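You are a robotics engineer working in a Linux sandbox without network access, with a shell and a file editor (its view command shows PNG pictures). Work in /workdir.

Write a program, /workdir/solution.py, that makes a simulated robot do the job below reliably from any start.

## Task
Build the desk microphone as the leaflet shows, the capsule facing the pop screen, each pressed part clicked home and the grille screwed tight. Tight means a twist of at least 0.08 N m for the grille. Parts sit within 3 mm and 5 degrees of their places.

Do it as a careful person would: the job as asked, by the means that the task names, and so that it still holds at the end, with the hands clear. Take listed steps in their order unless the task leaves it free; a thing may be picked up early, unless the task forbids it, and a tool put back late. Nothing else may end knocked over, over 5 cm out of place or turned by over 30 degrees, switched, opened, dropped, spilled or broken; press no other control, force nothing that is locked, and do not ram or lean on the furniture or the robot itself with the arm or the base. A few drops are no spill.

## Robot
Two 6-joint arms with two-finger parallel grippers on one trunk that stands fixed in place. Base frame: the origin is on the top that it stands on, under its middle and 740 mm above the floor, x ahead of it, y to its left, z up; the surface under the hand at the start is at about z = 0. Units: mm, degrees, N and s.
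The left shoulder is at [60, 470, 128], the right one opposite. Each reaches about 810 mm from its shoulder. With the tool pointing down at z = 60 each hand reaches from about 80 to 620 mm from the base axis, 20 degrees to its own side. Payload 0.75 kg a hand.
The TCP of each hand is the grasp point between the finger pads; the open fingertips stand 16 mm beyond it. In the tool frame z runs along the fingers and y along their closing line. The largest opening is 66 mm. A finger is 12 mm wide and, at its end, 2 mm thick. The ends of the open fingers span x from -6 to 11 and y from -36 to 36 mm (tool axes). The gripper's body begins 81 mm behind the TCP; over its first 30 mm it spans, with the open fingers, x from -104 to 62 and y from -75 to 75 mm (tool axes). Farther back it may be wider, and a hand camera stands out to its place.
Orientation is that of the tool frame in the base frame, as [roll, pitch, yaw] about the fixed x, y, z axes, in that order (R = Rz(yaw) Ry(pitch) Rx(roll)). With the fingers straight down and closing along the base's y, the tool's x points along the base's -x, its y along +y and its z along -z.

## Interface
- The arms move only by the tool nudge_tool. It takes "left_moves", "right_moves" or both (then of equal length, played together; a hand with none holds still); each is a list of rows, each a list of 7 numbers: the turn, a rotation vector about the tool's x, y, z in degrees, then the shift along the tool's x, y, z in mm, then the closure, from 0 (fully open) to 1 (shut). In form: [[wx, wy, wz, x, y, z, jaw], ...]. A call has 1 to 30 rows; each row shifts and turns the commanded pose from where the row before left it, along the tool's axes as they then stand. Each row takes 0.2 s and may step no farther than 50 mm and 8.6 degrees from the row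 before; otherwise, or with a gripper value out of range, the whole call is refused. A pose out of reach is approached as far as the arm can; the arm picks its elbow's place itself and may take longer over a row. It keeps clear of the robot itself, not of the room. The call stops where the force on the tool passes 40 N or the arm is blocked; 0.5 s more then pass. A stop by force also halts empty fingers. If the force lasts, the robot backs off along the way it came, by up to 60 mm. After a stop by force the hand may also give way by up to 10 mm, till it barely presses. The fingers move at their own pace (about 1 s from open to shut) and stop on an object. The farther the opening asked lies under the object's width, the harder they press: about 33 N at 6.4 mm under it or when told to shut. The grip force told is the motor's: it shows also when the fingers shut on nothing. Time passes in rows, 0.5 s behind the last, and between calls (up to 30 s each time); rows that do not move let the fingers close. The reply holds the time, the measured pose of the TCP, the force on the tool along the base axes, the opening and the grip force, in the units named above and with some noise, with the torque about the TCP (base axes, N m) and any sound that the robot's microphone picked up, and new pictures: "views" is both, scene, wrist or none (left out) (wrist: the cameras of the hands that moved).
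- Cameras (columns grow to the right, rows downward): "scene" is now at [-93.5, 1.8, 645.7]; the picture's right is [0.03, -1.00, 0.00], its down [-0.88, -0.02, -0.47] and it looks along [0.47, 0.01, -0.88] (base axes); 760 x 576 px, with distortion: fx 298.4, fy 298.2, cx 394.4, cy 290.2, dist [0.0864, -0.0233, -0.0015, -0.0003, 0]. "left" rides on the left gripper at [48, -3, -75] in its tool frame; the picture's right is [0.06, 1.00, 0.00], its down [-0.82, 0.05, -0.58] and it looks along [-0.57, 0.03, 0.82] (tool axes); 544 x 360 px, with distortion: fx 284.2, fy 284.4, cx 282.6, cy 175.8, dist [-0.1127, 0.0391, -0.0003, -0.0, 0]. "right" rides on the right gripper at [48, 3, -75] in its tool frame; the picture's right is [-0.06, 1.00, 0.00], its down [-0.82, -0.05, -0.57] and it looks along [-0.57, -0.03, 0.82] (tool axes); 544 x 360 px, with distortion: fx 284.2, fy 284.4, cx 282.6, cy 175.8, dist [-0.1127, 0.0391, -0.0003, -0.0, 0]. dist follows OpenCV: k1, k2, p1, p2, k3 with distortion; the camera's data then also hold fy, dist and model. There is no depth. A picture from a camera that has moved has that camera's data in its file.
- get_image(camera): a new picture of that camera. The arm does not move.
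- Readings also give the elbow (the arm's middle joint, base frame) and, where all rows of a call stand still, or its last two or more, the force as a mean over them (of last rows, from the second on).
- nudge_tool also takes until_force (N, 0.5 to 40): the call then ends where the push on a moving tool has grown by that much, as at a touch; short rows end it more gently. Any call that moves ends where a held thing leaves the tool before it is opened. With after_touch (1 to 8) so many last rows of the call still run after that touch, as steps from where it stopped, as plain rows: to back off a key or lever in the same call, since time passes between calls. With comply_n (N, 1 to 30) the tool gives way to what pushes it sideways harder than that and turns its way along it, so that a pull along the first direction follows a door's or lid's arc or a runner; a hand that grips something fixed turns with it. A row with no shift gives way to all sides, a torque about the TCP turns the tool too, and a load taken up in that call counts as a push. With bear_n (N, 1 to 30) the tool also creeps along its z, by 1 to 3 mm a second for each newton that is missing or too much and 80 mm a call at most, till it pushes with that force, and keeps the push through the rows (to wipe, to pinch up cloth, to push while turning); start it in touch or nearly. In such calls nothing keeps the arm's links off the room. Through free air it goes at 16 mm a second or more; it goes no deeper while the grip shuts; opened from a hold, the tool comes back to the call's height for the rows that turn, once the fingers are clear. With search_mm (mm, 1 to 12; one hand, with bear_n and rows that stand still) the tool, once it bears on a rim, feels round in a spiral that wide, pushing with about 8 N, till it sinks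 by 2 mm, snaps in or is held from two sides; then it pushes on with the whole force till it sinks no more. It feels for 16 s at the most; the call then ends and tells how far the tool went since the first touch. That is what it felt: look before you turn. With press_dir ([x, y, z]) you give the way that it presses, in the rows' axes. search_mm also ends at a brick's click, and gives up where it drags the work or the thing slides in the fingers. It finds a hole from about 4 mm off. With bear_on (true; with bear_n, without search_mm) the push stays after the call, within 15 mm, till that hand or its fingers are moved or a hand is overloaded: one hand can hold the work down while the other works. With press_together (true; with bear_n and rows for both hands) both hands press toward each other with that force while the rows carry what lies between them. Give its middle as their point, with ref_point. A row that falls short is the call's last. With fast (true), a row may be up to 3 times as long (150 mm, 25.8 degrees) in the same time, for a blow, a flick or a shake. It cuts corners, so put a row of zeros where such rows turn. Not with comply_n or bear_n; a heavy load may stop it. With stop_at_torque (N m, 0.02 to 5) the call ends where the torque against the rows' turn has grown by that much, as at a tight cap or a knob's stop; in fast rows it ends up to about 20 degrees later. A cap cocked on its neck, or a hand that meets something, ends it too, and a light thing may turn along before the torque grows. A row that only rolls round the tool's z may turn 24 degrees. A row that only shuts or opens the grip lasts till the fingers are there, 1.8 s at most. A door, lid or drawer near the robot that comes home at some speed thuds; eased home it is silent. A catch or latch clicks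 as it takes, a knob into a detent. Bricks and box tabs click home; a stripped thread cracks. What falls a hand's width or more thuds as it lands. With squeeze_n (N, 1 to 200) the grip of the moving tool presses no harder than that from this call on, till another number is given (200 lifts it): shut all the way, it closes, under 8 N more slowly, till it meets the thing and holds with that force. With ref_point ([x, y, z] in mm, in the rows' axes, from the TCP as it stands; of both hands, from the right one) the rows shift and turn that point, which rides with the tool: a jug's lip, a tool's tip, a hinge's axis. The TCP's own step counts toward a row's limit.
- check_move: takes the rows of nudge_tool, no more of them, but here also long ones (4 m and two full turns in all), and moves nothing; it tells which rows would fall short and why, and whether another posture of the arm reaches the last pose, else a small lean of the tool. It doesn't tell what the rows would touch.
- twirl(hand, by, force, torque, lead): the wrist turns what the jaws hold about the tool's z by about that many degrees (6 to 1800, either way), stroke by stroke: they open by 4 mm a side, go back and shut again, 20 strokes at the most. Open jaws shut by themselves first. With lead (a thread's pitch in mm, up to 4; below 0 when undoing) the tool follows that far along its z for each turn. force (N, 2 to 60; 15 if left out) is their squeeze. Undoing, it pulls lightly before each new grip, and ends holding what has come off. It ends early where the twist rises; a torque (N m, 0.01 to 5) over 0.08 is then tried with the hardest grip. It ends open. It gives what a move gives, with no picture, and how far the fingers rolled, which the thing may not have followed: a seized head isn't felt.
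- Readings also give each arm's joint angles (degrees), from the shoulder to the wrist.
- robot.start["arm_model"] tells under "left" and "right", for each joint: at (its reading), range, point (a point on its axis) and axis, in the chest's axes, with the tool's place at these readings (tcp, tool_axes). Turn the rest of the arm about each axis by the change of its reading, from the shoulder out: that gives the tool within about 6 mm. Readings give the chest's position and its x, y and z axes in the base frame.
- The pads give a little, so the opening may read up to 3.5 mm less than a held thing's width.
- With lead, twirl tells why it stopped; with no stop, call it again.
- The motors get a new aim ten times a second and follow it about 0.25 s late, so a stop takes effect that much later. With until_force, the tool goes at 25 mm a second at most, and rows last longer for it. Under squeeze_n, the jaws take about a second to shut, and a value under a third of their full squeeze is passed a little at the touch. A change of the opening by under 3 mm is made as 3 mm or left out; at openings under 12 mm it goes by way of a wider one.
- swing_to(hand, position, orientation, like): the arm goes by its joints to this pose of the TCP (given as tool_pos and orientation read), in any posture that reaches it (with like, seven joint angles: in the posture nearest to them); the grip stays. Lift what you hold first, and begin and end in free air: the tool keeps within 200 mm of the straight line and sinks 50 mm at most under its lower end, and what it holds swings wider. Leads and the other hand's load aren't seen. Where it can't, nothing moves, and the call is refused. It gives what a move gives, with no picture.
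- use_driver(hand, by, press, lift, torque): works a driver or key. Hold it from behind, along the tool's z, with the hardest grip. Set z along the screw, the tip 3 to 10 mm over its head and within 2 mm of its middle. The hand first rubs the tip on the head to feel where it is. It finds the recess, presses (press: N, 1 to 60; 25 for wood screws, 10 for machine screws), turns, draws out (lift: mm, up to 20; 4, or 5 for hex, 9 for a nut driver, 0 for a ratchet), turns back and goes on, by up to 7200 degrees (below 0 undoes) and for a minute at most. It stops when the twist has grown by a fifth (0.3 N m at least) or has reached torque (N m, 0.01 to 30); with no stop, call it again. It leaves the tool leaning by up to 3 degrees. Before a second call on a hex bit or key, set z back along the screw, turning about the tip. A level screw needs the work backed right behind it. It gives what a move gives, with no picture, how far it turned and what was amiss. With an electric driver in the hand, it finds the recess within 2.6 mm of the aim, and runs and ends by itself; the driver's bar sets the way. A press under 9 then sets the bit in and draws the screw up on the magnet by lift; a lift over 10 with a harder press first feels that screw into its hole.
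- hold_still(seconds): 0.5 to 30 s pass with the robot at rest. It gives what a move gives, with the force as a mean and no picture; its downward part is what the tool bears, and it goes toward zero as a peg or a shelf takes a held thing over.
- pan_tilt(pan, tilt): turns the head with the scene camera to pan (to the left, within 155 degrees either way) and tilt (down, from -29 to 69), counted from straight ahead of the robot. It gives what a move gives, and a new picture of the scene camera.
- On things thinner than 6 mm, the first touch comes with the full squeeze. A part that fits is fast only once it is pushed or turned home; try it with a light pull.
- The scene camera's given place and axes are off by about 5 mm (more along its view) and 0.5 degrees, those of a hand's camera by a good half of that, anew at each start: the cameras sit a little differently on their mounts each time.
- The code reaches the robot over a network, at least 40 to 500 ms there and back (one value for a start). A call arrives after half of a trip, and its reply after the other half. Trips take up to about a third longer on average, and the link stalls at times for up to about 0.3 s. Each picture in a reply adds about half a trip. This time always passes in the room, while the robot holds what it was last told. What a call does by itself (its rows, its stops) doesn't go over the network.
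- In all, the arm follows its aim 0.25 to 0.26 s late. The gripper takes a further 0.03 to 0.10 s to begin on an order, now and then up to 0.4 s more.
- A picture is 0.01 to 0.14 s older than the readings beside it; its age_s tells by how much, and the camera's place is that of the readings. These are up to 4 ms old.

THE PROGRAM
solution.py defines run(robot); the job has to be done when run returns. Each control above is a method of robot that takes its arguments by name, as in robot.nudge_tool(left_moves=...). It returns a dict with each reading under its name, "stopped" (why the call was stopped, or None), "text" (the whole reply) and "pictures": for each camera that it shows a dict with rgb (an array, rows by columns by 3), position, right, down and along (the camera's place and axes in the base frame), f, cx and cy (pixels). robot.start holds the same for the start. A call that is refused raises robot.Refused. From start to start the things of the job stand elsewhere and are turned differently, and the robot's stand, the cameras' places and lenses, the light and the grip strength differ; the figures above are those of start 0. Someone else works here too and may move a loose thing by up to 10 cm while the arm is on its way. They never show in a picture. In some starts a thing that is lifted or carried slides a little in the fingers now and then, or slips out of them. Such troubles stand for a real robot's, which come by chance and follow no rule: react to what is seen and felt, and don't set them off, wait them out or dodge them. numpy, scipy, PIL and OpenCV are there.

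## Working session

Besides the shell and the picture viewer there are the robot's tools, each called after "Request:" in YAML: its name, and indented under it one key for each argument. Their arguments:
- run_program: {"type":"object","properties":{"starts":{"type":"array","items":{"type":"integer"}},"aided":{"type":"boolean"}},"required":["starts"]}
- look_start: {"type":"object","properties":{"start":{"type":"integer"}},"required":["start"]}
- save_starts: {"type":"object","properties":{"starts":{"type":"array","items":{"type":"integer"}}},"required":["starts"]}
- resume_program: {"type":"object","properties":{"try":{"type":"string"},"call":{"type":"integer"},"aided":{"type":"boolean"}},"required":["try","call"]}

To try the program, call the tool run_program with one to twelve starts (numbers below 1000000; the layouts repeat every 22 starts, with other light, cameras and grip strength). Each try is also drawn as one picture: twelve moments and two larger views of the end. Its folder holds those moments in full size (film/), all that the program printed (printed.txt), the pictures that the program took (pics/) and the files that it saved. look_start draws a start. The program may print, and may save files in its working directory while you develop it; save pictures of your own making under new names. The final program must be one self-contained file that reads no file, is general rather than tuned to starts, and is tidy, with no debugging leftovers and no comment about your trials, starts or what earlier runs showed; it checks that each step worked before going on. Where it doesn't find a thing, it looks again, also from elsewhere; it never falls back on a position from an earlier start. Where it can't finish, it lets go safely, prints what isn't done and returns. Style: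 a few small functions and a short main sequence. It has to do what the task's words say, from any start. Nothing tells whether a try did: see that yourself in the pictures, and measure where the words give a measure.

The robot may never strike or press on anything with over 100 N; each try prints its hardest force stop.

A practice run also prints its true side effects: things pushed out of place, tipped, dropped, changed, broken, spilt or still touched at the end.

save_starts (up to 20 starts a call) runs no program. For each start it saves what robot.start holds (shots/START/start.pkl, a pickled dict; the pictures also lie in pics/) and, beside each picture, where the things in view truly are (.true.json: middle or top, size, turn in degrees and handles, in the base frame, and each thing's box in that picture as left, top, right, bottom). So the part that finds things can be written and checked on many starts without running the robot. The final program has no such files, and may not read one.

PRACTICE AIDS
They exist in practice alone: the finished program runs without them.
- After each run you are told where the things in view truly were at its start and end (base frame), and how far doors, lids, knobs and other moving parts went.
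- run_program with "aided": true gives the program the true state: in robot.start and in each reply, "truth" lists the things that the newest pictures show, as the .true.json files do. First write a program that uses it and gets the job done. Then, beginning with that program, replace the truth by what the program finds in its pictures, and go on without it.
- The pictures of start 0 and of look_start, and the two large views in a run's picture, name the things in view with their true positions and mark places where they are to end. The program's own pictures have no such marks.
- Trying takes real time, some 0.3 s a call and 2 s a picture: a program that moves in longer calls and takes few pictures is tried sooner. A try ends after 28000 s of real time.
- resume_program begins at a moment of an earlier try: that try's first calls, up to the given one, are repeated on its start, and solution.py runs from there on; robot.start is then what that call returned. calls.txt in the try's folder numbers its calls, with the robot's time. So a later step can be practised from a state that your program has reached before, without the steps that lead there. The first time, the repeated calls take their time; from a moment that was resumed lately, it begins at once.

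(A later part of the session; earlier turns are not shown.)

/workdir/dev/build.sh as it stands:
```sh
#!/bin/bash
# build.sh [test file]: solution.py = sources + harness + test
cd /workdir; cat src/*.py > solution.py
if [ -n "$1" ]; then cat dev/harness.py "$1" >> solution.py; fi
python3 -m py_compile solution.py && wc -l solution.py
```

Request:
run_program:
  starts: [123,61,88,92,70,112]
  aided: true

```text
start 123: the program ran to its end; ended at 241 s after 73 calls; force stops 0; side effects: none; picture: runs/041_start123/film.png
truly, at the start (base frame, mm): microphone foot middle [172.0, 7.0, 37.0], turned -29.0 degrees; stem tube middle [88.0, -160.0, 15.0], turned 16.0 degrees; rubber damper middle [149.0, 342.0, 6.0], turned 71.0 degrees; brass band middle [21.0, 179.0, 5.0], turned -28.0 degrees; body sleeve middle [325.0, 25.0, 32.0], turned 172.0 degrees; gain knob middle [324.0, -235.0, 9.0], turned -163.0 degrees; bottom cup middle [141.0, 190.0, 13.0], turned -86.0 degrees; circuit board middle [247.0, -148.0, 37.0], turned -96.0 degrees; capsule deck middle [27.0, -268.0, 12.0], turned 152.0 degrees; capsule middle [345.0, -118.0, 6.0], turned -84.0 degrees; grille middle [377.0, -319.0, 25.0], turned -146.0 degrees; pop screen middle [236.0, -253.0, 109.0], turned -96.0 degrees; microphone leaflet middle [493.0, -41.0, 133.0], turned -88.0 degrees; parts rack middle [241.0, -203.0, 10.0], turned -96.0 degrees
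truly, at the end (base frame, mm): microphone foot middle [172.0, 7.0, 37.0], turned -29.0 degrees; stem tube middle [88.0, -160.0, 15.0], turned 16.0 degrees; rubber damper middle [149.0, 342.0, 6.0], turned 71.0 degrees; brass band middle [21.0, 179.0, 5.0], turned -28.0 degrees; body sleeve middle [325.0, 25.0, 32.0], turned 172.0 degrees; gain knob middle [324.0, -235.0, 9.0], turned -163.0 degrees; bottom cup middle [141.0, 190.0, 13.0], turned -86.0 degrees; circuit board middle [247.0, -148.0, 37.0], turned -96.0 degrees; capsule deck middle [27.0, -268.0, 12.0], turned 152.0 degrees; capsule middle [345.0, -118.0, 6.0], turned -84.0 degrees; grille middle [377.0, -319.0, 25.0], turned -146.0 degrees; pop screen middle [236.0, -253.0, 109.0], turned -96.0 degrees; parts rack middle [241.0, -203.0, 10.0], turned -96.0 degrees
[32] ready [('stem tube', '8'), ('bottom cup', '23!!'), ('grille', '35!!')]
[33] swapped grille 0.31
[33] swapped bottom cup 0.24
[46] the bottom cup is not where it seemed to be
[53] located bottom cup 3
[64] located stem tube 3
[71] located grille 4
calls 73 time 240.8 cpu 138

start 61: the program ran to its end; ended at 334 s after 92 calls; force stops 0; side effects: none; picture: runs/041_start61/film.png
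truly, at the start (base frame, mm): microphone foot middle [219.0, 0.0, 37.0], turned 88.0 degrees; stem tube middle [421.0, 275.0, 15.0], turned 80.0 degrees; rubber damper middle [93.0, 163.0, 6.0], turned 114.0 degrees; brass band middle [202.0, 365.0, 5.0], turned -3.0 degrees; body sleeve middle [242.0, 194.0, 32.0], turned -29.0 degrees; gain knob middle [-17.0, -228.0, 9.0], turned 101.0 degrees; bottom cup middle [287.0, 371.0, 13.0], turned -137.0 degrees; circuit board middle [270.0, -148.0, 37.0], turned -67.0 degrees; capsule deck middle [41.0, -136.0, 12.0], turned 90.0 degrees; capsule middle [33.0, -291.0, 6.0], turned -33.0 degrees; grille middle [166.0, -242.0, 25.0], turned -22.0 degrees; pop screen middle [310.0, -245.0, 109.0], turned -67.0 degrees; parts rack middle [291.0, -199.0, 10.0], turned -67.0 degrees
truly, at the end (base frame, mm): microphone foot middle [219.0, 0.0, 37.0], turned 88.0 degrees; stem tube middle [421.0, 275.0, 15.0], turned 80.0 degrees; rubber damper middle [93.0, 163.0, 6.0], turned 114.0 degrees; brass band middle [202.0, 365.0, 5.0], turned -3.0 degrees; body sleeve middle [242.0, 194.0, 32.0], turned -29.0 degrees; gain knob middle [-17.0, -228.0, 9.0], turned 101.0 degrees; bottom cup middle [287.0, 371.0, 13.0], turned -137.0 degrees; circuit board middle [270.0, -148.0, 37.0], turned -67.0 degrees; capsule deck middle [41.0, -136.0, 12.0], turned 90.0 degrees; capsule middle [33.0, -291.0, 6.0], turned -33.0 degrees; grille middle [166.0, -242.0, 25.0], turned -22.0 degrees; pop screen middle [310.0, -245.0, 109.0], turned -67.0 degrees; parts rack middle [291.0, -199.0, 10.0], turned -67.0 degrees
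[32] ready [('stem tube', '4'), ('bottom cup', '38!!'), ('grille', '4')]
[33] swapped grille 0.35
[33] swapped bottom cup 0.24
[46] the bottom cup is not where it seemed to be
[57] the bottom cup is not where it seemed to be
[64] located bottom cup 1
[79] located stem tube 1
[90] located grille 1
calls 92 time 333.8 cpu 183

start 88: the program ran to its end; ended at 204 s after 69 calls; force stops 0; side effects: none; picture: runs/041_start88/film.png
truly, at the start (base frame, mm): microphone foot middle [213.0, 25.0, 37.0], turned 124.0 degrees; stem tube middle [50.0, 201.0, 15.0], turned 50.0 degrees; rubber damper middle [171.0, 181.0, 6.0], turned -154.0 degrees; brass band middle [111.0, 306.0, 5.0], turned 46.0 degrees; body sleeve middle [353.0, 255.0, 32.0], turned 2.0 degrees; gain knob middle [26.0, -187.0, 9.0], turned 173.0 degrees; bottom cup middle [251.0, 260.0, 13.0], turned 110.0 degrees; circuit board middle [310.0, -151.0, 37.0], turned -97.0 degrees; capsule deck middle [174.0, -265.0, 12.0], turned 108.0 degrees; capsule middle [77.0, -132.0, 6.0], turned -169.0 degrees; grille middle [380.0, -359.0, 25.0], turned 118.0 degrees; pop screen middle [297.0, -255.0, 109.0], turned -97.0 degrees; parts rack middle [304.0, -206.0, 10.0], turned -97.0 degrees; microphone leaflet middle [483.0, -55.0, 133.0], turned -83.0 degrees
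truly, at the end (base frame, mm): microphone foot middle [213.0, 25.0, 37.0], turned 124.0 degrees; stem tube middle [50.0, 201.0, 15.0], turned 50.0 degrees; rubber damper middle [171.0, 181.0, 6.0], turned -154.0 degrees; brass band middle [111.0, 306.0, 5.0], turned 46.0 degrees; body sleeve middle [353.0, 255.0, 32.0], turned 2.0 degrees; gain knob middle [26.0, -187.0, 9.0], turned 173.0 degrees; bottom cup middle [251.0, 260.0, 13.0], turned 110.0 degrees; circuit board middle [310.0, -151.0, 37.0], turned -97.0 degrees; capsule deck middle [174.0, -265.0, 12.0], turned 108.0 degrees; capsule middle [77.0, -132.0, 6.0], turned -169.0 degrees; grille middle [380.0, -359.0, 25.0], turned 118.0 degrees; pop screen middle [297.0, -255.0, 109.0], turned -97.0 degrees; parts rack middle [304.0, -206.0, 10.0], turned -97.0 degrees
[32] ready [('stem tube', '6'), ('bottom cup', '5'), ('grille', '12')]
[33] swapped grille 0.23
[33] swapped bottom cup 0.22
[42] the bottom cup is not where it seemed to be
[49] located bottom cup 3
[56] located stem tube 6
[67] located grille 10
calls 69 time 203.7 cpu 110

start 92: the program ran to its end; ended at 222 s after 73 calls; force stops 0; side effects: none; picture: runs/041_start92/film.png
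truly, at the start (base frame, mm): microphone foot middle [106.0, 122.0, 37.0], turned -1.0 degrees; stem tube middle [221.0, 268.0, 15.0], turned -178.0 degrees; rubber damper middle [304.0, 300.0, 6.0], turned 95.0 degrees; brass band middle [25.0, 248.0, 5.0], turned 110.0 degrees; body sleeve middle [289.0, 134.0, 32.0], turned 129.0 degrees; gain knob middle [-10.0, -103.0, 9.0], turned 162.0 degrees; bottom cup middle [312.0, 53.0, 13.0], turned -164.0 degrees; circuit board middle [210.0, -264.0, 37.0], turned -104.0 degrees; capsule deck middle [63.0, -89.0, 12.0], turned 71.0 degrees; capsule middle [37.0, -266.0, 6.0], turned 54.0 degrees; grille middle [248.0, -173.0, 25.0], turned 105.0 degrees; pop screen middle [185.0, -366.0, 109.0], turned -104.0 degrees; parts rack middle [197.0, -317.0, 10.0], turned -104.0 degrees; microphone leaflet middle [481.0, 64.0, 133.0], turned -91.0 degrees
truly, at the end (base frame, mm): microphone foot middle [106.0, 122.0, 37.0], turned -1.0 degrees; stem tube middle [221.0, 268.0, 15.0], turned -178.0 degrees; rubber damper middle [304.0, 300.0, 6.0], turned 95.0 degrees; brass band middle [25.0, 248.0, 5.0], turned 110.0 degrees; body sleeve middle [289.0, 134.0, 32.0], turned 129.0 degrees; gain knob middle [-10.0, -103.0, 9.0], turned 162.0 degrees; bottom cup middle [312.0, 53.0, 13.0], turned -164.0 degrees; circuit board middle [210.0, -264.0, 37.0], turned -104.0 degrees; capsule deck middle [63.0, -89.0, 12.0], turned 71.0 degrees; capsule middle [37.0, -266.0, 6.0], turned 54.0 degrees; grille middle [248.0, -173.0, 25.0], turned 105.0 degrees; pop screen middle [185.0, -366.0, 109.0], turned -104.0 degrees; parts rack middle [197.0, -317.0, 10.0], turned -104.0 degrees
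[32] ready [('stem tube', '8'), ('bottom cup', '1'), ('grille', '3')]
[33] swapped grille 0.23
[33] swapped bottom cup 0.29
[46] the bottom cup is not where it seemed to be
[53] located bottom cup 3
[64] located stem tube 4
[71] located grille 3
calls 73 time 222.4 cpu 124

start 70: the program ran to its end; ended at 228 s after 73 calls; force stops 0; side effects: none; picture: runs/041_start70/film.png
truly, at the start (base frame, mm): microphone foot middle [106.0, 122.0, 37.0], turned -1.0 degrees; stem tube middle [221.0, 268.0, 15.0], turned -178.0 degrees; rubber damper middle [304.0, 300.0, 6.0], turned 95.0 degrees; brass band middle [25.0, 248.0, 5.0], turned 110.0 degrees; body sleeve middle [289.0, 134.0, 32.0], turned 129.0 degrees; gain knob middle [-10.0, -103.0, 9.0], turned 162.0 degrees; bottom cup middle [312.0, 53.0, 13.0], turned -164.0 degrees; circuit board middle [210.0, -264.0, 37.0], turned -104.0 degrees; capsule deck middle [63.0, -89.0, 12.0], turned 71.0 degrees; capsule middle [37.0, -266.0, 6.0], turned 54.0 degrees; grille middle [248.0, -173.0, 25.0], turned 105.0 degrees; pop screen middle [185.0, -366.0, 109.0], turned -104.0 degrees; parts rack middle [197.0, -317.0, 10.0], turned -104.0 degrees; microphone leaflet middle [481.0, 64.0, 133.0], turned -91.0 degrees
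truly, at the end (base frame, mm): microphone foot middle [106.0, 122.0, 37.0], turned -1.0 degrees; stem tube middle [221.0, 268.0, 15.0], turned -178.0 degrees; rubber damper middle [304.0, 300.0, 6.0], turned 95.0 degrees; brass band middle [25.0, 248.0, 5.0], turned 110.0 degrees; body sleeve middle [289.0, 134.0, 32.0], turned 129.0 degrees; gain knob middle [-10.0, -103.0, 9.0], turned 162.0 degrees; bottom cup middle [312.0, 53.0, 13.0], turned -164.0 degrees; circuit board middle [210.0, -264.0, 37.0], turned -104.0 degrees; capsule deck middle [63.0, -89.0, 12.0], turned 71.0 degrees; capsule middle [37.0, -266.0, 6.0], turned 54.0 degrees; grille middle [248.0, -173.0, 25.0], turned 105.0 degrees; pop screen middle [185.0, -366.0, 109.0], turned -104.0 degrees; parts rack middle [197.0, -317.0, 10.0], turned -104.0 degrees
[32] ready [('stem tube', '11'), ('bottom cup', '9'), ('grille', '14')]
[33] swapped grille 0.29
[33] swapped bottom cup 0.35
[42] the bottom cup is not where it seemed to be
[49] located bottom cup 8
[60] located stem tube 7
[71] located grille 3
calls 73 time 227.8 cpu 118

start 112: the program ran to its end; ended at 310 s after 82 calls; force stops 0; side effects: none; picture: runs/041_start112/film.png
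truly, at the start (base frame, mm): microphone foot middle [223.0, -43.0, 37.0], turned -64.0 degrees; stem tube middle [130.0, 208.0, 15.0], turned -135.0 degrees; rubber damper middle [66.0, 215.0, 6.0], turned 34.0 degrees; brass band middle [148.0, 142.0, 5.0], turned 110.0 degrees; body sleeve middle [240.0, 150.0, 32.0], turned 99.0 degrees; gain knob middle [91.0, -71.0, 9.0], turned 125.0 degrees; bottom cup middle [83.0, 338.0, 13.0], turned 100.0 degrees; circuit board middle [191.0, -277.0, 37.0], turned -59.0 degrees; capsule deck middle [77.0, -172.0, 12.0], turned 61.0 degrees; capsule middle [202.0, -203.0, 6.0], turned 142.0 degrees; grille middle [420.0, -271.0, 25.0], turned 66.0 degrees; pop screen middle [245.0, -368.0, 109.0], turned -59.0 degrees; microphone leaflet middle [510.0, 9.0, 133.0], turned -91.0 degrees; parts rack middle [219.0, -325.0, 10.0], turned -59.0 degrees
truly, at the end (base frame, mm): microphone foot middle [223.0, -43.0, 37.0], turned -64.0 degrees; stem tube middle [130.0, 208.0, 15.0], turned -135.0 degrees; rubber damper middle [66.0, 215.0, 6.0], turned 34.0 degrees; brass band middle [148.0, 142.0, 5.0], turned 110.0 degrees; body sleeve middle [240.0, 150.0, 32.0], turned 99.0 degrees; gain knob middle [91.0, -71.0, 9.0], turned 125.0 degrees; bottom cup middle [83.0, 338.0, 13.0], turned 100.0 degrees; circuit board middle [191.0, -277.0, 37.0], turned -59.0 degrees; capsule deck middle [77.0, -172.0, 12.0], turned 61.0 degrees; capsule middle [202.0, -203.0, 6.0], turned 142.0 degrees; grille middle [420.0, -271.0, 25.0], turned 66.0 degrees; pop screen middle [245.0, -368.0, 109.0], turned -59.0 degrees; parts rack middle [219.0, -325.0, 10.0], turned -59.0 degrees
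[32] ready [('stem tube', '8'), ('bottom cup', '7'), ('grille', '9')]
[33] swapped grille 0.36
[62] located bottom cup 6
[69] located stem tube 5
[80] located grille 5
calls 82 time 310.3 cpu 190
```

```bash
cd /workdir; dev/build.sh dev/t5.py; cp -r src tmp/src_042
```

```text
2002 solution.py
```

Request:
run_program:
  starts: [131,132,133,134,135,136,137,138,139,140,141,142]
  aided: true

```text
start 131: the program ran to its end; ended at 1238 s after 656 calls; force stops 0; side effects: none; picture: runs/042_start131/film.png
truly, at the start (base frame, mm): microphone foot middle [119.0, -36.0, 37.0], turned 86.0 degrees; stem tube middle [14.0, 166.0, 15.0], turned -118.0 degrees; rubber damper middle [165.0, 275.0, 6.0], turned -168.0 degrees; brass band middle [252.0, -11.0, 5.0], turned 105.0 degrees; body sleeve middle [6.0, 240.0, 32.0], turned 95.0 degrees; gain knob middle [288.0, -111.0, 9.0], turned 18.0 degrees; bottom cup middle [177.0, 183.0, 13.0], turned -97.0 degrees; circuit board middle [194.0, -221.0, 37.0], turned -124.0 degrees; capsule deck middle [-39.0, -104.0, 12.0], turned -35.0 degrees; capsule middle [230.0, -99.0, 6.0], turned 29.0 degrees; grille middle [26.0, -269.0, 25.0], turned 87.0 degrees; pop screen middle [136.0, -308.0, 109.0], turned -124.0 degrees; microphone leaflet middle [432.0, 81.0, 133.0], turned -86.0 degrees; parts rack middle [164.0, -267.0, 10.0], turned -124.0 degrees
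truly, at the end (base frame, mm): microphone foot middle [119.0, -36.0, 37.0], turned 86.0 degrees; brass band middle [122.0, -1.0, 73.0], turned 101.0 degrees; body sleeve middle [122.0, -2.0, 110.0], turned 119.0 degrees; gain knob middle [151.0, -50.0, 29.0], turned 21.0 degrees; capsule deck middle [122.0, -1.0, 147.0], turned -95.0 degrees; grille middle [122.0, -1.0, 184.0], turned -44.0 degrees; pop screen middle [115.0, -96.0, 122.0], turned 86.0 degrees; parts rack middle [164.0, -268.0, 10.0], turned -124.0 degrees
[137] Trying again: the rubber damper is not where it was.
calls 656 time 1237.7 cpu 228

start 132: the program ran to its end; ended at 1538 s after 716 calls; force stops 0; side effects: none; picture: runs/042_start132/film.png
truly, at the start (base frame, mm): microphone foot middle [213.0, 25.0, 37.0], turned 124.0 degrees; stem tube middle [50.0, 201.0, 15.0], turned 50.0 degrees; rubber damper middle [171.0, 181.0, 6.0], turned -154.0 degrees; brass band middle [111.0, 306.0, 5.0], turned 46.0 degrees; body sleeve middle [353.0, 255.0, 32.0], turned 2.0 degrees; gain knob middle [26.0, -187.0, 9.0], turned 173.0 degrees; bottom cup middle [251.0, 260.0, 13.0], turned 110.0 degrees; circuit board middle [310.0, -151.0, 37.0], turned -97.0 degrees; capsule deck middle [174.0, -265.0, 12.0], turned 108.0 degrees; capsule middle [77.0, -132.0, 6.0], turned -169.0 degrees; grille middle [380.0, -359.0, 25.0], turned 118.0 degrees; pop screen middle [297.0, -255.0, 109.0], turned -97.0 degrees; parts rack middle [304.0, -206.0, 10.0], turned -97.0 degrees; microphone leaflet middle [483.0, -55.0, 133.0], turned -83.0 degrees
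truly, at the end (base frame, mm): microphone foot middle [213.0, 25.0, 37.0], turned 125.0 degrees; brass band middle [193.0, 53.0, 73.0], turned 20.0 degrees; body sleeve middle [192.0, 53.0, 110.0], turned -37.0 degrees; gain knob middle [246.0, 33.0, 29.0], turned -145.0 degrees; capsule deck middle [193.0, 53.0, 147.0], turned 125.0 degrees; grille middle [193.0, 53.0, 184.0], turned -11.0 degrees; pop screen middle [247.0, -25.0, 122.0], turned 124.0 degrees; parts rack middle [304.0, -206.0, 10.0], turned -97.0 degrees
calls 716 time 1538.0 cpu 250

start 133: the program ran to its end; ended at 1619 s after 821 calls; force stops 0; side effects: none; picture: runs/042_start133/film.png
truly, at the start (base frame, mm): microphone foot middle [212.0, 55.0, 37.0], turned 43.0 degrees; stem tube middle [298.0, 278.0, 15.0], turned 143.0 degrees; rubber damper middle [135.0, 333.0, 6.0], turned 132.0 degrees; brass band middle [194.0, 214.0, 5.0], turned 45.0 degrees; body sleeve middle [4.0, 144.0, 32.0], turned 9.0 degrees; gain knob middle [-8.0, -228.0, 9.0], turned -128.0 degrees; bottom cup middle [106.0, 224.0, 13.0], turned 67.0 degrees; circuit board middle [320.0, -236.0, 37.0], turned -114.0 degrees; capsule deck middle [340.0, -131.0, 12.0], turned -20.0 degrees; capsule middle [66.0, -120.0, 6.0], turned -60.0 degrees; grille middle [162.0, -178.0, 25.0], turned 78.0 degrees; pop screen middle [279.0, -332.0, 109.0], turned -114.0 degrees; parts rack middle [299.0, -287.0, 10.0], turned -114.0 degrees
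truly, at the end (base frame, mm): microphone foot middle [212.0, 55.0, 37.0], turned 43.0 degrees; stem tube middle [238.0, 79.0, 33.0], turned 131.0 degrees; brass band middle [238.0, 79.0, 73.0], turned 28.0 degrees; body sleeve middle [237.0, 79.0, 110.0], turned 23.0 degrees; bottom cup middle [237.0, 79.0, 73.0], turned 43.0 degrees; capsule deck middle [237.0, 79.0, 147.0], turned 43.0 degrees; grille middle [237.0, 79.0, 184.0], turned 45.0 degrees; pop screen middle [168.0, 14.0, 122.0], turned 43.0 degrees; parts rack middle [298.0, -287.0, 10.0], turned -114.0 degrees
[484] Trying again: the capsule deck is not where it seemed to be.
[499] Trying again: the capsule deck is not where it seemed to be.
[544] Trying again: the capsule deck is nowhere to be seen.
calls 821 time 1618.7 cpu 349

start 134: the program ran to its end; ended at 1294 s after 704 calls; force stops 0; side effects: none; picture: runs/042_start134/film.png
truly, at the start (base frame, mm): microphone foot middle [223.0, -43.0, 37.0], turned -64.0 degrees; stem tube middle [130.0, 208.0, 15.0], turned -135.0 degrees; rubber damper middle [66.0, 215.0, 6.0], turned 34.0 degrees; brass band middle [148.0, 142.0, 5.0], turned 110.0 degrees; body sleeve middle [240.0, 150.0, 32.0], turned 99.0 degrees; gain knob middle [91.0, -71.0, 9.0], turned 125.0 degrees; bottom cup middle [83.0, 338.0, 13.0], turned 100.0 degrees; circuit board middle [191.0, -277.0, 37.0], turned -59.0 degrees; capsule deck middle [77.0, -172.0, 12.0], turned 61.0 degrees; capsule middle [202.0, -203.0, 6.0], turned 142.0 degrees; grille middle [420.0, -271.0, 25.0], turned 66.0 degrees; pop screen middle [245.0, -368.0, 109.0], turned -59.0 degrees; microphone leaflet middle [510.0, 9.0, 133.0], turned -91.0 degrees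; parts rack middle [219.0, -325.0, 10.0], turned -59.0 degrees
truly, at the end (base frame, mm): microphone foot middle [223.0, -43.0, 37.0], turned -64.0 degrees; stem tube middle [238.0, -75.0, 33.0], turned -142.0 degrees; brass band middle [238.0, -74.0, 73.0], turned 96.0 degrees; body sleeve middle [238.0, -75.0, 110.0], turned 88.0 degrees; gain knob middle [189.0, -47.0, 29.0], turned 148.0 degrees; circuit board middle [238.0, -75.0, 109.0], turned -63.0 degrees; capsule deck middle [238.0, -75.0, 147.0], turned 115.0 degrees; capsule middle [238.0, -75.0, 174.0], turned -66.0 degrees; grille middle [238.0, -75.0, 184.0], turned -63.0 degrees; pop screen middle [197.0, 11.0, 122.0], turned 116.0 degrees; parts rack middle [219.0, -325.0, 10.0], turned -60.0 degrees
calls 704 time 1293.6 cpu 249

start 135: the program ran to its end; ended at 1399 s after 768 calls; force stops 0; side effects: none; picture: runs/042_start135/film.png
truly, at the start (base frame, mm): microphone foot middle [175.0, -56.0, 37.0], turned -96.0 degrees; stem tube middle [50.0, 319.0, 15.0], turned -58.0 degrees; rubber damper middle [30.0, 163.0, 6.0], turned 54.0 degrees; brass band middle [134.0, 247.0, 5.0], turned 54.0 degrees; body sleeve middle [294.0, 97.0, 32.0], turned 169.0 degrees; gain knob middle [-6.0, -308.0, 9.0], turned -125.0 degrees; bottom cup middle [139.0, 106.0, 13.0], turned -172.0 degrees; circuit board middle [242.0, -234.0, 37.0], turned -107.0 degrees; capsule deck middle [305.0, -82.0, 12.0], turned 154.0 degrees; capsule middle [3.0, -119.0, 6.0], turned 173.0 degrees; grille middle [62.0, -245.0, 25.0], turned 12.0 degrees; pop screen middle [212.0, -335.0, 109.0], turned -107.0 degrees; microphone leaflet middle [480.0, 25.0, 133.0], turned -88.0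 degrees; parts rack middle [226.0, -287.0, 10.0], turned -107.0 degrees
truly, at the end (base frame, mm): microphone foot middle [175.0, -56.0, 37.0], turned -96.0 degrees; brass band middle [171.0, -91.0, 73.0], turned 22.0 degrees; body sleeve middle [171.0, -90.0, 110.0], turned 149.0 degrees; gain knob middle [144.0, -41.0, 29.0], turned -153.0 degrees; bottom cup middle [171.0, -91.0, 73.0], turned -96.0 degrees; capsule deck middle [171.0, -91.0, 147.0], turned 84.0 degrees; capsule middle [171.0, -91.0, 174.0], turned 85.0 degrees; grille middle [171.0, -91.0, 184.0], turned -169.0 degrees; pop screen middle [181.0, 4.0, 122.0], turned -96.0 degrees; parts rack middle [226.0, -288.0, 10.0], turned -107.0 degrees
[93] Trying again: the stem tube is not where it was.
calls 768 time 1398.8 cpu 314

start 136: the program ran to its end; ended at 2371 s after 1301 calls; force stops 0; side effects: desk deck is still touched; picture: runs/042_start136/film.png
truly, at the start (base frame, mm): microphone foot middle [106.0, 122.0, 37.0], turned -1.0 degrees; stem tube middle [221.0, 268.0, 15.0], turned -178.0 degrees; rubber damper middle [304.0, 300.0, 6.0], turned 95.0 degrees; brass band middle [25.0, 248.0, 5.0], turned 110.0 degrees; body sleeve middle [289.0, 134.0, 32.0], turned 129.0 degrees; gain knob middle [-10.0, -103.0, 9.0], turned 162.0 degrees; bottom cup middle [312.0, 53.0, 13.0], turned -164.0 degrees; circuit board middle [210.0, -264.0, 37.0], turned -104.0 degrees; capsule deck middle [63.0, -89.0, 12.0], turned 71.0 degrees; capsule middle [37.0, -266.0, 6.0], turned 54.0 degrees; grille middle [248.0, -173.0, 25.0], turned 105.0 degrees; pop screen middle [185.0, -366.0, 109.0], turned -104.0 degrees; parts rack middle [197.0, -317.0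, 10.0], turned -104.0 degrees; microphone leaflet middle [481.0, 64.0, 133.0], turned -91.0 degrees
truly, at the end (base frame, mm): microphone foot middle [106.0, 122.0, 37.0], turned -1.0 degrees; brass band middle [141.0, 121.0, 73.0], turned 137.0 degrees; body sleeve middle [141.0, 121.0, 110.0], turned 98.0 degrees; gain knob middle [94.0, 90.0, 29.0], turned -177.0 degrees; bottom cup middle [141.0, 121.0, 73.0], turned 180.0 degrees; circuit board middle [141.0, 121.0, 109.0], turned 0.0 degrees; capsule deck middle [298.0, 103.0, 12.0], turned -180.0 degrees; capsule middle [37.0, -266.0, 6.0], turned 54.0 degrees; grille middle [248.0, -173.0, 25.0], turned 105.0 degrees; pop screen middle [185.0, -367.0, 109.0], turned -104.0 degrees; microphone leaflet middle [481.0, 64.0, 133.0], turned -91.0 degrees; parts rack middle [197.0, -318.0, 10.0], turned -104.0 degrees
[388] Trying again: the capsule deck slipped out of the fingers.
[626] Trying again: the capsule deck does not go onto its seat.
[837] Trying again: the capsule deck does not go onto its seat.
[1059] Trying again: the capsule deck does not go onto its seat.
[1285] Trying again: the capsule deck does not go onto its seat.
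00, in advance
    pick(bench, part, way)
    ~~~~^^^^^^^^^^^^^^^^^^
  File "solution.py", line 1922, in g
    r = f(*a, **k)
  File "solution.py", line 1633, in pick
    check_hold(bench, arm, arm.picture(), (1, 0.7, 2.5, 1, 0.5, 0.7))
                           ~~~~~~~~~~~^^
  File "solution.py", line 777, in picture
    self.command([self.joints + self.slack], views='wrist')
    ~~~~~~~~~~~~^^^^^^^^^^^^^^^^^^^^^^^^^^^^^^^^^^^^^^^^^^^
  File "solution.py", line 1922, in g
    r = f(*a, **k)
  File "solution.py", line 811, in command
    self.read(self.robot.nudge_tool(**{self.side + '_moves': self.rows(batch)}, **options))
              ~~~~~~~~~~~~~~~~~~~~~^^^^^^^^^^^^^^^^^^^^^^^^^^^^^^^^^^^^^^^^^^^^^^^^^^^^^^^
  File "solution.py", line 1864, in g
    if s.n > 1300: raise SystemError('too many calls')
                   ^^^^^^^^^^^^^^^^^^^^^^^^^^^^^^^^^^^
SystemError: too many calls

calls 1301 time 2370.8 cpu 757

start 137: the program ran to its end; ended at 1996 s after 807 calls; force stops 0; side effects: desk grille on the floor; picture: runs/042_start137/film.png
truly, at the start (base frame, mm): microphone foot middle [136.0, -16.0, 37.0], turned -90.0 degrees; stem tube middle [315.0, -156.0, 15.0], turned -103.0 degrees; rubber damper middle [160.0, 233.0, 6.0], turned 119.0 degrees; brass band middle [311.0, 14.0, 5.0], turned 148.0 degrees; body sleeve middle [307.0, 134.0, 32.0], turned 1.0 degrees; gain knob middle [345.0, -249.0, 9.0], turned 95.0 degrees; bottom cup middle [418.0, 223.0, 13.0], turned 6.0 degrees; circuit board middle [269.0, -235.0, 37.0], turned -89.0 degrees; capsule deck middle [236.0, -159.0, 12.0], turned -174.0 degrees; capsule middle [5.0, -117.0, 6.0], turned 130.0 degrees; grille middle [156.0, -264.0, 25.0], turned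 -115.0 degrees; pop screen middle [270.0, -340.0, 109.0], turned -89.0 degrees; microphone leaflet middle [478.0, -40.0, 133.0], turned -90.0 degrees; parts rack middle [270.0, -290.0, 10.0], turned -89.0 degrees
truly, at the end (base frame, mm): microphone foot middle [136.0, -16.0, 37.0], turned -90.0 degrees; body sleeve middle [136.0, -51.0, 110.0], turned -30.0 degrees; capsule deck middle [136.0, -51.0, 147.0], turned -88.0 degrees; capsule middle [136.0, -51.0, 174.0], turned -89.0 degrees; grille middle [-450.0, 88.0, -715.0], turned -10.0 degrees; pop screen middle [270.0, -340.0, 109.0], turned -89.0 degrees
[506] Trying again: the grille slipped out of the fingers.
[528] Trying again: the grille slipped out of the fingers.
[545] Trying again: the grille is not where it seemed to be.
[590] Trying again: the grille is nowhere to be seen.
[605] Trying again: the grille is not where it seemed to be.
[621] Trying again: the grille is not where it seemed to be.
[667] Trying again: the grille is nowhere to be seen.
[684] Trying again: the grille is not where it seemed to be.
[729] Trying again: the grille is nowhere to be seen.
[742] Trying again: no hand can take the grille further.
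[760] Trying again: the grille is not where it seemed to be.
[805] Trying again: the grille is nowhere to be seen.
[805] Stopped: the grille could not be fitted. Not fitted: grille, pop screen
calls 807 time 1996.0 cpu 993

start 138: the program ran to its end; ended at 1868 s after 955 calls; force stops 0; side effects: none; picture: runs/042_start138/film.png
truly, at the start (base frame, mm): microphone foot middle [157.0, 103.0, 37.0], turned -166.0 degrees; stem tube middle [132.0, -22.0, 15.0], turned -78.0 degrees; rubber damper middle [213.0, -271.0, 6.0], turned -122.0 degrees; brass band middle [207.0, -110.0, 5.0], turned 173.0 degrees; body sleeve middle [-38.0, -116.0, 32.0], turned -166.0 degrees; gain knob middle [282.0, 287.0, 9.0], turned -132.0 degrees; bottom cup middle [333.0, -145.0, 13.0], turned 169.0 degrees; circuit board middle [-3.0, 188.0, 37.0], turned 98.0 degrees; capsule deck middle [-7.0, 105.0, 12.0], turned -89.0 degrees; capsule middle [256.0, 408.0, 6.0], turned 20.0 degrees; grille middle [163.0, 327.0, 25.0], turned -179.0 degrees; pop screen middle [-17.0, 292.0, 109.0], turned 98.0 degrees; parts rack middle [-11.0, 242.0, 10.0], turned 98.0 degrees
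truly, at the end (base frame, mm): microphone foot middle [157.0, 103.0, 37.0], turned -166.0 degrees; stem tube middle [123.0, 94.0, 33.0], turned -74.0 degrees; rubber damper middle [124.0, 94.0, 53.0], turned -118.0 degrees; brass band middle [123.0, 95.0, 73.0], turned -168.0 degrees; body sleeve middle [123.0, 95.0, 110.0], turned 156.0 degrees; gain knob middle [161.0, 137.0, 29.0], turned 174.0 degrees; bottom cup middle [123.0, 95.0, 73.0], turned -166.0 degrees; capsule deck middle [123.0, 95.0, 147.0], turned -166.0 degrees; grille middle [123.0, 95.0, 184.0], turned 61.0 degrees; pop screen middle [215.0, 118.0, 122.0], turned -166.0 degrees
[900] Trying again: the pop screen does not go onto its seat.
calls 955 time 1868.2 cpu 547

start 139: the program ran to its end; ended at 1406 s after 753 calls; force stops 0; side effects: none; picture: runs/042_start139/film.png
truly, at the start (base frame, mm): microphone foot middle [154.0, -7.0, 37.0], turned 77.0 degrees; stem tube middle [178.0, 152.0, 15.0], turned -5.0 degrees; rubber damper middle [336.0, 63.0, 6.0], turned -43.0 degrees; brass band middle [175.0, 291.0, 5.0], turned -104.0 degrees; body sleeve middle [300.0, 216.0, 32.0], turned -3.0 degrees; gain knob middle [262.0, 26.0, 9.0], turned 156.0 degrees; bottom cup middle [27.0, 165.0, 13.0], turned -30.0 degrees; circuit board middle [261.0, -187.0, 37.0], turned -91.0 degrees; capsule deck middle [163.0, -162.0, 12.0], turned 51.0 degrees; capsule middle [78.0, -305.0, 6.0], turned -169.0 degrees; grille middle [-24.0, -106.0, 25.0], turned 66.0 degrees; pop screen middle [258.0, -292.0, 109.0], turned -91.0 degrees; microphone leaflet middle [495.0, 11.0, 133.0], turned -88.0 degrees; parts rack middle [259.0, -242.0, 10.0], turned -91.0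 degrees
truly, at the end (base frame, mm): microphone foot middle [155.0, -7.0, 37.0], turned 78.0 degrees; brass band middle [163.0, 27.0, 73.0], turned -123.0 degrees; body sleeve middle [163.0, 27.0, 110.0], turned -38.0 degrees; gain knob middle [184.0, -25.0, 29.0], turned 137.0 degrees; capsule deck middle [163.0, 28.0, 147.0], turned 78.0 degrees; grille middle [163.0, 28.0, 184.0], turned -85.0 degrees; pop screen middle [142.0, -65.0, 122.0], turned -103.0 degrees; parts rack middle [259.0, -243.0, 10.0], turned -91.0 degrees
[505] Trying again: the capsule slipped out of the fingers.
calls 753 time 1406.2 cpu 288

start 140: the program ran to its end; ended at 1731 s after 777 calls; force stops 0; side effects: none; picture: runs/042_start140/film.png
truly, at the start (base frame, mm): microphone foot middle [117.0, 129.0, 37.0], turned 8.0 degrees; stem tube middle [261.0, 130.0, 15.0], turned 100.0 degrees; rubber damper middle [-24.0, 243.0, 6.0], turned -54.0 degrees; brass band middle [90.0, 335.0, 5.0], turned 152.0 degrees; body sleeve middle [172.0, -13.0, 32.0], turned 25.0 degrees; gain knob middle [-26.0, -321.0, 9.0], turned 171.0 degrees; bottom cup middle [210.0, 365.0, 13.0], turned -121.0 degrees; circuit board middle [110.0, -114.0, 37.0], turned -103.0 degrees; capsule deck middle [-19.0, -114.0, 12.0], turned -116.0 degrees; capsule middle [248.0, -103.0, 6.0], turned -5.0 degrees; grille middle [146.0, -329.0, 25.0], turned -118.0 degrees; pop screen middle [86.0, -216.0, 109.0], turned -103.0 degrees; microphone leaflet middle [454.0, 76.0, 133.0], turned -87.0 degrees
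truly, at the end (base frame, mm): microphone foot middle [117.0, 129.0, 37.0], turned 8.0 degrees; brass band middle [152.0, 134.0, 73.0], turned 158.0 degrees; body sleeve middle [152.0, 133.0, 110.0], turned 20.0 degrees; gain knob middle [109.0, 95.0, 29.0], turned 82.0 degrees; bottom cup middle [152.0, 134.0, 73.0], turned -172.0 degrees; capsule deck middle [152.0, 134.0, 147.0], turned 8.0 degrees; grille middle [152.0, 134.0, 184.0], turned -41.0 degrees; pop screen middle [58.0, 120.0, 122.0], turned 7.0 degrees
calls 777 time 1730.8 cpu 376

start 141: the program ran to its end; ended at 1414 s after 740 calls; force stops 0; side effects: none; picture: runs/042_start141/film.png
truly, at the start (base frame, mm): microphone foot middle [148.0, -9.0, 37.0], turned -104.0 degrees; stem tube middle [174.0, 266.0, 15.0], turned 155.0 degrees; rubber damper middle [17.0, 184.0, 6.0], turned -120.0 degrees; brass band middle [279.0, 126.0, 5.0], turned 126.0 degrees; body sleeve middle [307.0, -19.0, 32.0], turned -59.0 degrees; gain knob middle [-13.0, -124.0, 9.0], turned -104.0 degrees; bottom cup middle [192.0, 137.0, 13.0], turned -79.0 degrees; circuit board middle [213.0, -266.0, 37.0], turned -105.0 degrees; capsule deck middle [80.0, -283.0, 12.0], turned 160.0 degrees; capsule middle [338.0, -231.0, 6.0], turned 16.0 degrees; grille middle [220.0, -173.0, 25.0], turned 80.0 degrees; pop screen middle [186.0, -368.0, 109.0], turned -105.0 degrees; microphone leaflet middle [473.0, 43.0, 133.0], turned -91.0 degrees; parts rack middle [199.0, -320.0, 10.0], turned -105.0 degrees
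truly, at the end (base frame, mm): microphone foot middle [148.0, -9.0, 37.0], turned -104.0 degrees; brass band middle [140.0, -43.0, 73.0], turned 102.0 degrees; body sleeve middle [140.0, -43.0, 110.0], turned -39.0 degrees; gain knob middle [120.0, 10.0, 29.0], turned -77.0 degrees; capsule deck middle [140.0, -43.0, 147.0], turned 76.0 degrees; capsule middle [140.0, -43.0, 174.0], turned 76.0 degrees; grille middle [140.0, -43.0, 184.0], turned -58.0 degrees; pop screen middle [162.0, 49.0, 122.0], turned -105.0 degrees; parts rack middle [199.0, -320.0, 10.0], turned -105.0 degrees
calls 740 time 1414.0 cpu 281

start 142: the program ran to its end; ended at 1498 s after 738 calls; force stops 0; side effects: none; picture: runs/042_start142/film.png
truly, at the start (base frame, mm): microphone foot middle [203.0, 110.0, 37.0], turned -93.0 degrees; stem tube middle [68.0, -125.0, 15.0], turned -117.0 degrees; rubber damper middle [48.0, 216.0, 6.0], turned -127.0 degrees; brass band middle [87.0, 319.0, 5.0], turned -10.0 degrees; body sleeve middle [313.0, 206.0, 32.0], turned -115.0 degrees; gain knob middle [38.0, 70.0, 9.0], turned 116.0 degrees; bottom cup middle [176.0, 322.0, 13.0], turned 114.0 degrees; circuit board middle [142.0, -113.0, 37.0], turned -83.0 degrees; capsule deck middle [298.0, -69.0, 12.0], turned -17.0 degrees; capsule middle [250.0, -160.0, 6.0], turned -52.0 degrees; grille middle [44.0, -244.0, 25.0], turned 88.0 degrees; pop screen middle [156.0, -217.0, 109.0], turned -83.0 degrees; microphone leaflet middle [471.0, 93.0, 133.0], turned -91.0 degrees; parts rack middle [150.0, -168.0, 10.0], turned -83.0 degrees
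truly, at the end (base frame, mm): microphone foot middle [204.0, 110.0, 37.0], turned -94.0 degrees; stem tube middle [202.0, 75.0, 33.0], turned -64.0 degrees; brass band middle [202.0, 75.0, 73.0], turned 15.0 degrees; body sleeve middle [202.0, 75.0, 110.0], turned -162.0 degrees; gain knob middle [173.0, 124.0, 29.0], turned 5.0 degrees; bottom cup middle [202.0, 75.0, 73.0], turned 86.0 degrees; capsule deck middle [202.0, 75.0, 147.0], turned -94.0 degrees; grille middle [202.0, 75.0, 184.0], turned -177.0 degrees; pop screen middle [208.0, 170.0, 122.0], turned -94.0 degrees
[382] Trying again: the body sleeve slipped out of the fingers.
calls 738 time 1497.5 cpu 265
```

```bash
cd /workdir; awk '/==== 7/,0' runs/042_start136/dev.txt | grep -v -E "settle|^\[[0-9 ]+\]  +(press|relax|picture) off" | cut -c1-200 | head -120
```

```text
[361 583] ==== 7 capsule deck
[361 583]  LOCATE capsule deck
[364 589]    head 0 69
[364 589]   survey foot:0.51/2 leaflet:0.42/21 rack:0.55/5 screen:0.69/6 deck:0.56/3 capsule:0.55/5 grille:0.49/5
[364 589]  INSPECT capsule deck
[368 597]     search capsule deck 0.21 at [ 61. -88.  -0.] lean 0 miss 2
[372 610]     search capsule deck 0.55 at [ 61. -88.  -0.] lean 0 miss 3
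[372 610]     placed capsule deck [ 61. -88.   0.] lean 0 miss 3
[372 610]   fit141 look capsule deck q=0.54 d [ 0.01  0.03  0.    0.18  0.   -0.06] prior [0.2 0.2 4.  3.2 3.1 0.7] 0.4s
[372 610]       slot 0.0
[377 633]   plan 0.6 left w50 tip None tilt 0 0 [89. 49. 52.  0. 80. 53.] [ 76.   2. 101.  -0.  79. -31.] to [142. 119. 158.]
[377 633]  PICK capsule deck
[380 640]   fit142 look capsule deck q=0.54 d [-0.   -0.01  0.73  0.   -2.06 -0.18] prior [0.2 0.2 2.4 3.2 3.3 0.8] 0.5s
[380 640]       slot 1.0
[384 647]     grip 0 -> 48.4 31.9
[385 648]   fit143 check_hold capsule deck q=0.54 d [ 0.21  0.01 -0.62  0.04 -0.25  0.03] prior [0.7 1.  2.5 0.6 1.  0.7] 0.4s
[385 648]       slot 0.0
[385 648]   fit144 check_hold capsule deck q=0.55 d [ 0.44 -0.09 -0.52  0.07 -0.17  0.02] prior [4.8 1.6 2.  1.  3.1 3. ] 0.6s
[385 648]       slot -0.5
[385 648]   fit145 check_hold capsule deck q=0.54 d [ 0.48  0.04 -0.7   0.01 -0.14  0.04] prior [19.4  7.8  5.   2.7  8.2  7. ] 0.7s
[385 648]       slot 0.0
[385 648]   fit146 check_hold capsule deck q=0.55 d [ 0.38 -0.39 -0.64  0.18 -0.21 13.96] prior [19.4  7.8  5.   2.7  8.2  7. ] 0.7s
[385 648]       slot 0.0
[385 648]   fit147 check_hold capsule deck q=0.53 d [  0.52   0.23  -0.71  -0.05  -0.1  -13.89] prior [19.4  7.8  5.   2.7  8.2  7. ] 0.7s
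[385 648]       slot 0.0
[386 653]  FIT_ON capsule deck
[388 656]    STOPPED stopped in row 6 (left hand): the held thing left the tool; the commanded pose is now the measured one
[388 656] PRINT Trying again: the capsule deck slipped out of the fingers.
[390 658]     grip 66 -> 66.0 0.0
[390 658]  LOCATE capsule deck
[393 665]    head 0 69
[393 665]     search capsule deck 0.40 at [ 26. -91.  -0.] lean 0 miss 2
[393 665]     search capsule deck 0.40 at [ 26. -91.  -0.] lean 0 miss 2
[393 665]   survey foot:0.50/2 leaflet:0.42/21 rack:0.55/5 screen:0.69/6 deck:0.40/2 capsule:0.55/5 grille:0.49/5
[393 665]  INSPECT capsule deck
[397 683]     search capsule deck 0.29 at [ 22. -87.  -0.] lean 0 miss 4
[401 701]     search capsule deck 0.36 at [ 21. -87.  -0.] lean 0 miss 5
[401 701]     placed capsule deck [ 21. -87.   0.] lean 0 miss 4
[401 701]   fit148 look capsule deck q=0.36 d [ 0.    0.01 -0.15  0.08 -0.01  0.13] prior [0.2 0.2 4.  3.1 3.1 0.7] 0.4s
[401 701]       slot 0.0
[401 701]   fit149 look capsule deck q=0.41 d [ 0.23 -0.09 -0.22  1.08 -0.05  1.96] prior [0.9 0.6 4.2 5.6 5.8 4.2] 0.5s
[401 701]       slot 0.0
[408 734]   plan 1.6 left w50 tip None tilt 0 0 [93. 49. 52.  0. 81. 33.] [ 76.   2. 101.   0.  79.  -2.] to [143. 118. 158.]
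[408 734]  PICK capsule deck
[411 742]   fit150 look capsule deck q=0.32 d [-0.03 -0.    0.1   2.48 -1.42  0.37] prior [0.2 0.2 2.9 3.2 3.2 0.6] 0.5s
[411 742]       slot -1.0
[411 742]   fit151 look capsule deck q=0.36 d [-0.1  -0.17  0.19  2.53 -1.19  0.98] prior [0.9 0.6 3.2 6.3 5.2 5.5] 0.6s
[411 742]       slot -1.0
[416 752]     grip 0 -> 48.4 31.6
[417 752]   fit152 check_hold capsule deck q=0.27 d [ 0.27 -0.2   0.46 -0.02  0.08 -0.34] prior [0.7 1.  2.5 0.6 1.  0.7] 0.4s
[417 752]       slot 0.0
[417 752]   fit153 check_hold capsule deck q=0.28 d [ 0.76 -0.12  0.26 -0.05  0.21 -0.35] prior [4.8 1.6 2.  0.9 3.1 3. ] 0.6s
[417 752]       slot 0.0
[417 752]   fit154 check_hold capsule deck q=0.32 d [-11.27  -5.42  -1.44   1.4   -3.45  -2.49] prior [19.4  7.8  5.   2.5  7.9  7. ] 0.7s
[417 752]       slot -0.5
[417 752]   fit155 check_hold capsule deck q=0.31 d [-8.72 -5.57 -1.36  1.45 -3.35 11.5 ] prior [19.4  7.8  5.   2.5  7.9  7. ] 0.6s
[417 752]       slot 0.0
[417 752]   fit156 check_hold capsule deck q=0.33 d [-6.97 -3.75 -1.16 -1.07  4.35 -8.95] prior [19.4  7.8  5.   2.5  7.9  7. ] 0.6s
[417 752]       slot 0.0
[418 757]  FIT_ON capsule deck
[421 763]   fit157 check_hold capsule deck q=0.23 d [-0.   -0.    0.01 -0.15  0.78 -0.29] prior [0.7 0.3 0.3 0.2 0.5 0.5] 0.4s
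[421 763]       slot 2.5
[421 763]   fit158 check_hold capsule deck q=0.28 d [ 2.67  0.34  0.43 -0.35  1.53  0.13] prior [4.8 1.6 2.  0.9 3.1 3. ] 0.6s
[421 763]       slot 2.5
[421 763]   fit159 check_hold capsule deck q=0.33 d [-0.85  4.95  2.87 -1.    0.72 -0.01] prior [19.4  7.7  5.   2.5  7.9  7. ] 0.8s
[421 763]       slot -0.5
[421 763]   fit160 check_hold capsule deck q=0.32 d [-9.62 -1.72  0.11  0.51 -1.42 12.91] prior [19.4  7.7  5.   2.5  7.9  7. ] 0.7s
[421 763]       slot 1.0
[421 763]   fit161 check_hold capsule deck q=0.33 d [ -9.86  -4.06   1.14  -0.62   2.93 -10.45] prior [19.4  7.7  5.   2.5  7.9  7. ] 0.7s
[421 763]       slot 0.0
[421 763]   fit162 look foot q=0.59 d [ 0.12  0.03 -0.05  0.   -0.08 -0.24] prior [0.2 0.2 0.2 0.6 0.7 0.5] 1.0s
[423 769]   fit163 check_hold capsule deck q=0.34 d [-0.04  0.    0.    0.03  0.03 -0.01] prior [0.7 0.3 0.3 0.2 0.5 0.5] 0.4s
[423 769]       slot 0.0
[423 769]   fit164 check_hold capsule deck q=0.35 d [-0.4  -0.01  0.07  0.06 -0.03 -0.01] prior [4.9 1.5 2.  0.9 3.1 3. ] 0.6s
[423 769]       slot 0.0
[423 769]   fit165 check_hold capsule deck q=0.35 d [-0.57 -0.04  0.08  0.07 -0.05 -0.02] prior [19.5  7.3  5.2  2.3  8.   7. ] 0.7s
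[423 769]       slot -0.5
[423 769]   fit166 check_hold capsule deck q=0.27 d [-11.95  -6.1   -2.72   1.04  -4.51  10.7 ] prior [19.5  7.3  5.2  2.3  8.   7. ] 0.7s
[423 769]       slot 0.5
[423 769]   fit167 check_hold capsule deck q=0.25 d [ -7.04  -2.06  -1.14   0.51   0.51 -12.42] prior [19.5  7.3  5.2  2.3  8.   7. ] 0.8s
[423 769]       slot -0.5
[423 769]   fit168 look foot q=0.62 d [ 0.09 -0.01 -0.03  0.04 -0.1  -0.19] prior [0.2 0.2 0.2 0.5 0.5 0.5] 1.0s
[426 777]   fit169 check_hold capsule deck q=0.34 d [ 0.07 -0.01  0.02 -0.01 -0.04 -0.02] prior [0.7 0.3 0.3 0.2 0.5 0.5] 0.4s
[426 777]       slot 0.5
[426 777]   fit170 check_hold capsule deck q=0.35 d [-2.33 -0.26 -0.07  0.17 -0.51 -0.3 ] prior [4.9 1.5 2.  0.9 3.1 3. ] 0.6s
[426 777]       slot 0.0
[426 777]   fit171 check_hold capsule deck q=0.36 d [-2.67 -0.05  0.    0.11 -0.63 -0.33] prior [19.5  7.3  5.2  2.3  8.   7. ] 0.8s
[426 777]       slot 0.0
[426 777]   fit172 check_hold capsule deck q=0.29 d [-6.88 -5.16 -1.27  0.76 -3.99 10.15] prior [19.5  7.3  5.2  2.3  8.   7. ] 0.7s
[426 777]       slot 0.5
[426 777]   fit173 check_hold capsule deck q=0.23 d [ -0.68  -7.18   0.55   1.33   2.63 -12.13] prior [19.5  7.3  5.2  2.3  8.   7. ] 0.7s
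[426 777]       slot -0.5
[426 777]   fit174 look foot q=0.61 d [ 0.11  0.02 -0.02  0.03 -0.14 -0.1 ] prior [0.2 0.2 0.2 0.4 0.5 0.5] 0.9s
[429 788]     press 10.1
[437 795]   fit175 check_hold capsule deck q=0.34 d [ 0.1   0.02  0.   -0.01  0.06  0.03] prior [0.7 0.3 0.3 0.2 0.5 0.5] 0.4s
[437 795]       slot -0.5
[437 795]   fit176 check_hold capsule deck q=0.35 d [ 0.74  0.14 -0.03 -0.09  0.32  0.19] prior [4.9 1.4 2.  0.8 3.1 3. ] 0.6s
[437 795]       slot -0.5
[437 795]   fit177 check_hold capsule deck q=0.34 d [ 2.89  0.17  0.38 -0.43  1.9   1.53] prior [19.5  7.2  5.2  2.2  8.   7. ] 0.8s
[437 795]       slot 0.0
[437 795]   fit178 check_hold capsule deck q=0.31 d [10.82  9.    2.89 -1.54  1.65 -0.53] prior [19.5  7.2  5.2  2.2  8.   7. ] 0.7s
[437 795]       slot 1.0
[437 795]   fit179 check_hold capsule deck q=0.25 d [ -1.95  -8.14  -0.6    1.57   2.02 -11.76] prior [19.5  7.2  5.2  2.2  8.   7. ] 0.7s
[437 795]       slot 0.0
[437 795]   fit180 look foot q=0.65 d [ 0.07  0.   -0.03 -0.1   0.13 -0.16] prior [0.2 0.2 0.3 0.5 0.6 0.5] 1.0s
[439 802]   fit181 check_hold capsule deck q=0.32 d [-0.08 -0.01  0.   -0.04  0.12 -0.  ] prior [0.7 0.3 0.3 0.2 0.5 0.5] 0.4s
[439 802]       slot 0.5
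[439 802]   fit182 check_hold capsule deck q=0.35 d [-0.96  0.05  0.09 -0.06  0.09  0.12] prior [4.9 1.5 2.  0.9 3.1 3. ] 0.6s
[439 802]       slot 0.0
[439 802]   fit183 check_hold capsule deck q=0.34 d [-0.96  0.41  0.1  -0.21  0.13  0.09] prior [19.5  7.3  5.2  2.3  8.   7. ] 0.8s
[439 802]       slot 0.0
[439 802]   fit184 check_hold capsule deck q=0.28 d [-6.39 -4.63 -0.97  0.58 -3.74 10.27] prior [19.5  7.3  5.2  2.3  8.   7. ] 0.7s
[439 802]       slot 0.0
[439 802]   fit185 check_hold capsule deck q=0.26 d [ -3.46  -1.23  -0.59   0.42   0.34 -13.55] prior [19.5  7.3  5.2  2.3  8.   7. ] 0.8s
[439 802]       slot 0.0
[439 802]   fit186 look foot q=0.63 d [-0.01  0.    0.01 -0.22 -0.09  0.03] prior [0.2 0.2 0.2 0.4 0.5 0.5] 0.2s
[446 822]     press 9.8
[453 828]   fit187 check_hold capsule deck q=0.31 d [ 0.   -0.   -0.01  0.04 -0.17  0.  ] prior [0.7 0.3 0.3 0.2 0.5 0.5] 0.5s
[453 828]       slot 0.0
[453 828]   fit188 check_hold capsule deck q=0.33 d [ 0.01 -0.02 -0.19  0.04 -0.19 -0.04] prior [4.9 1.4 2.  0.8 3.1 3. ] 0.6s
```

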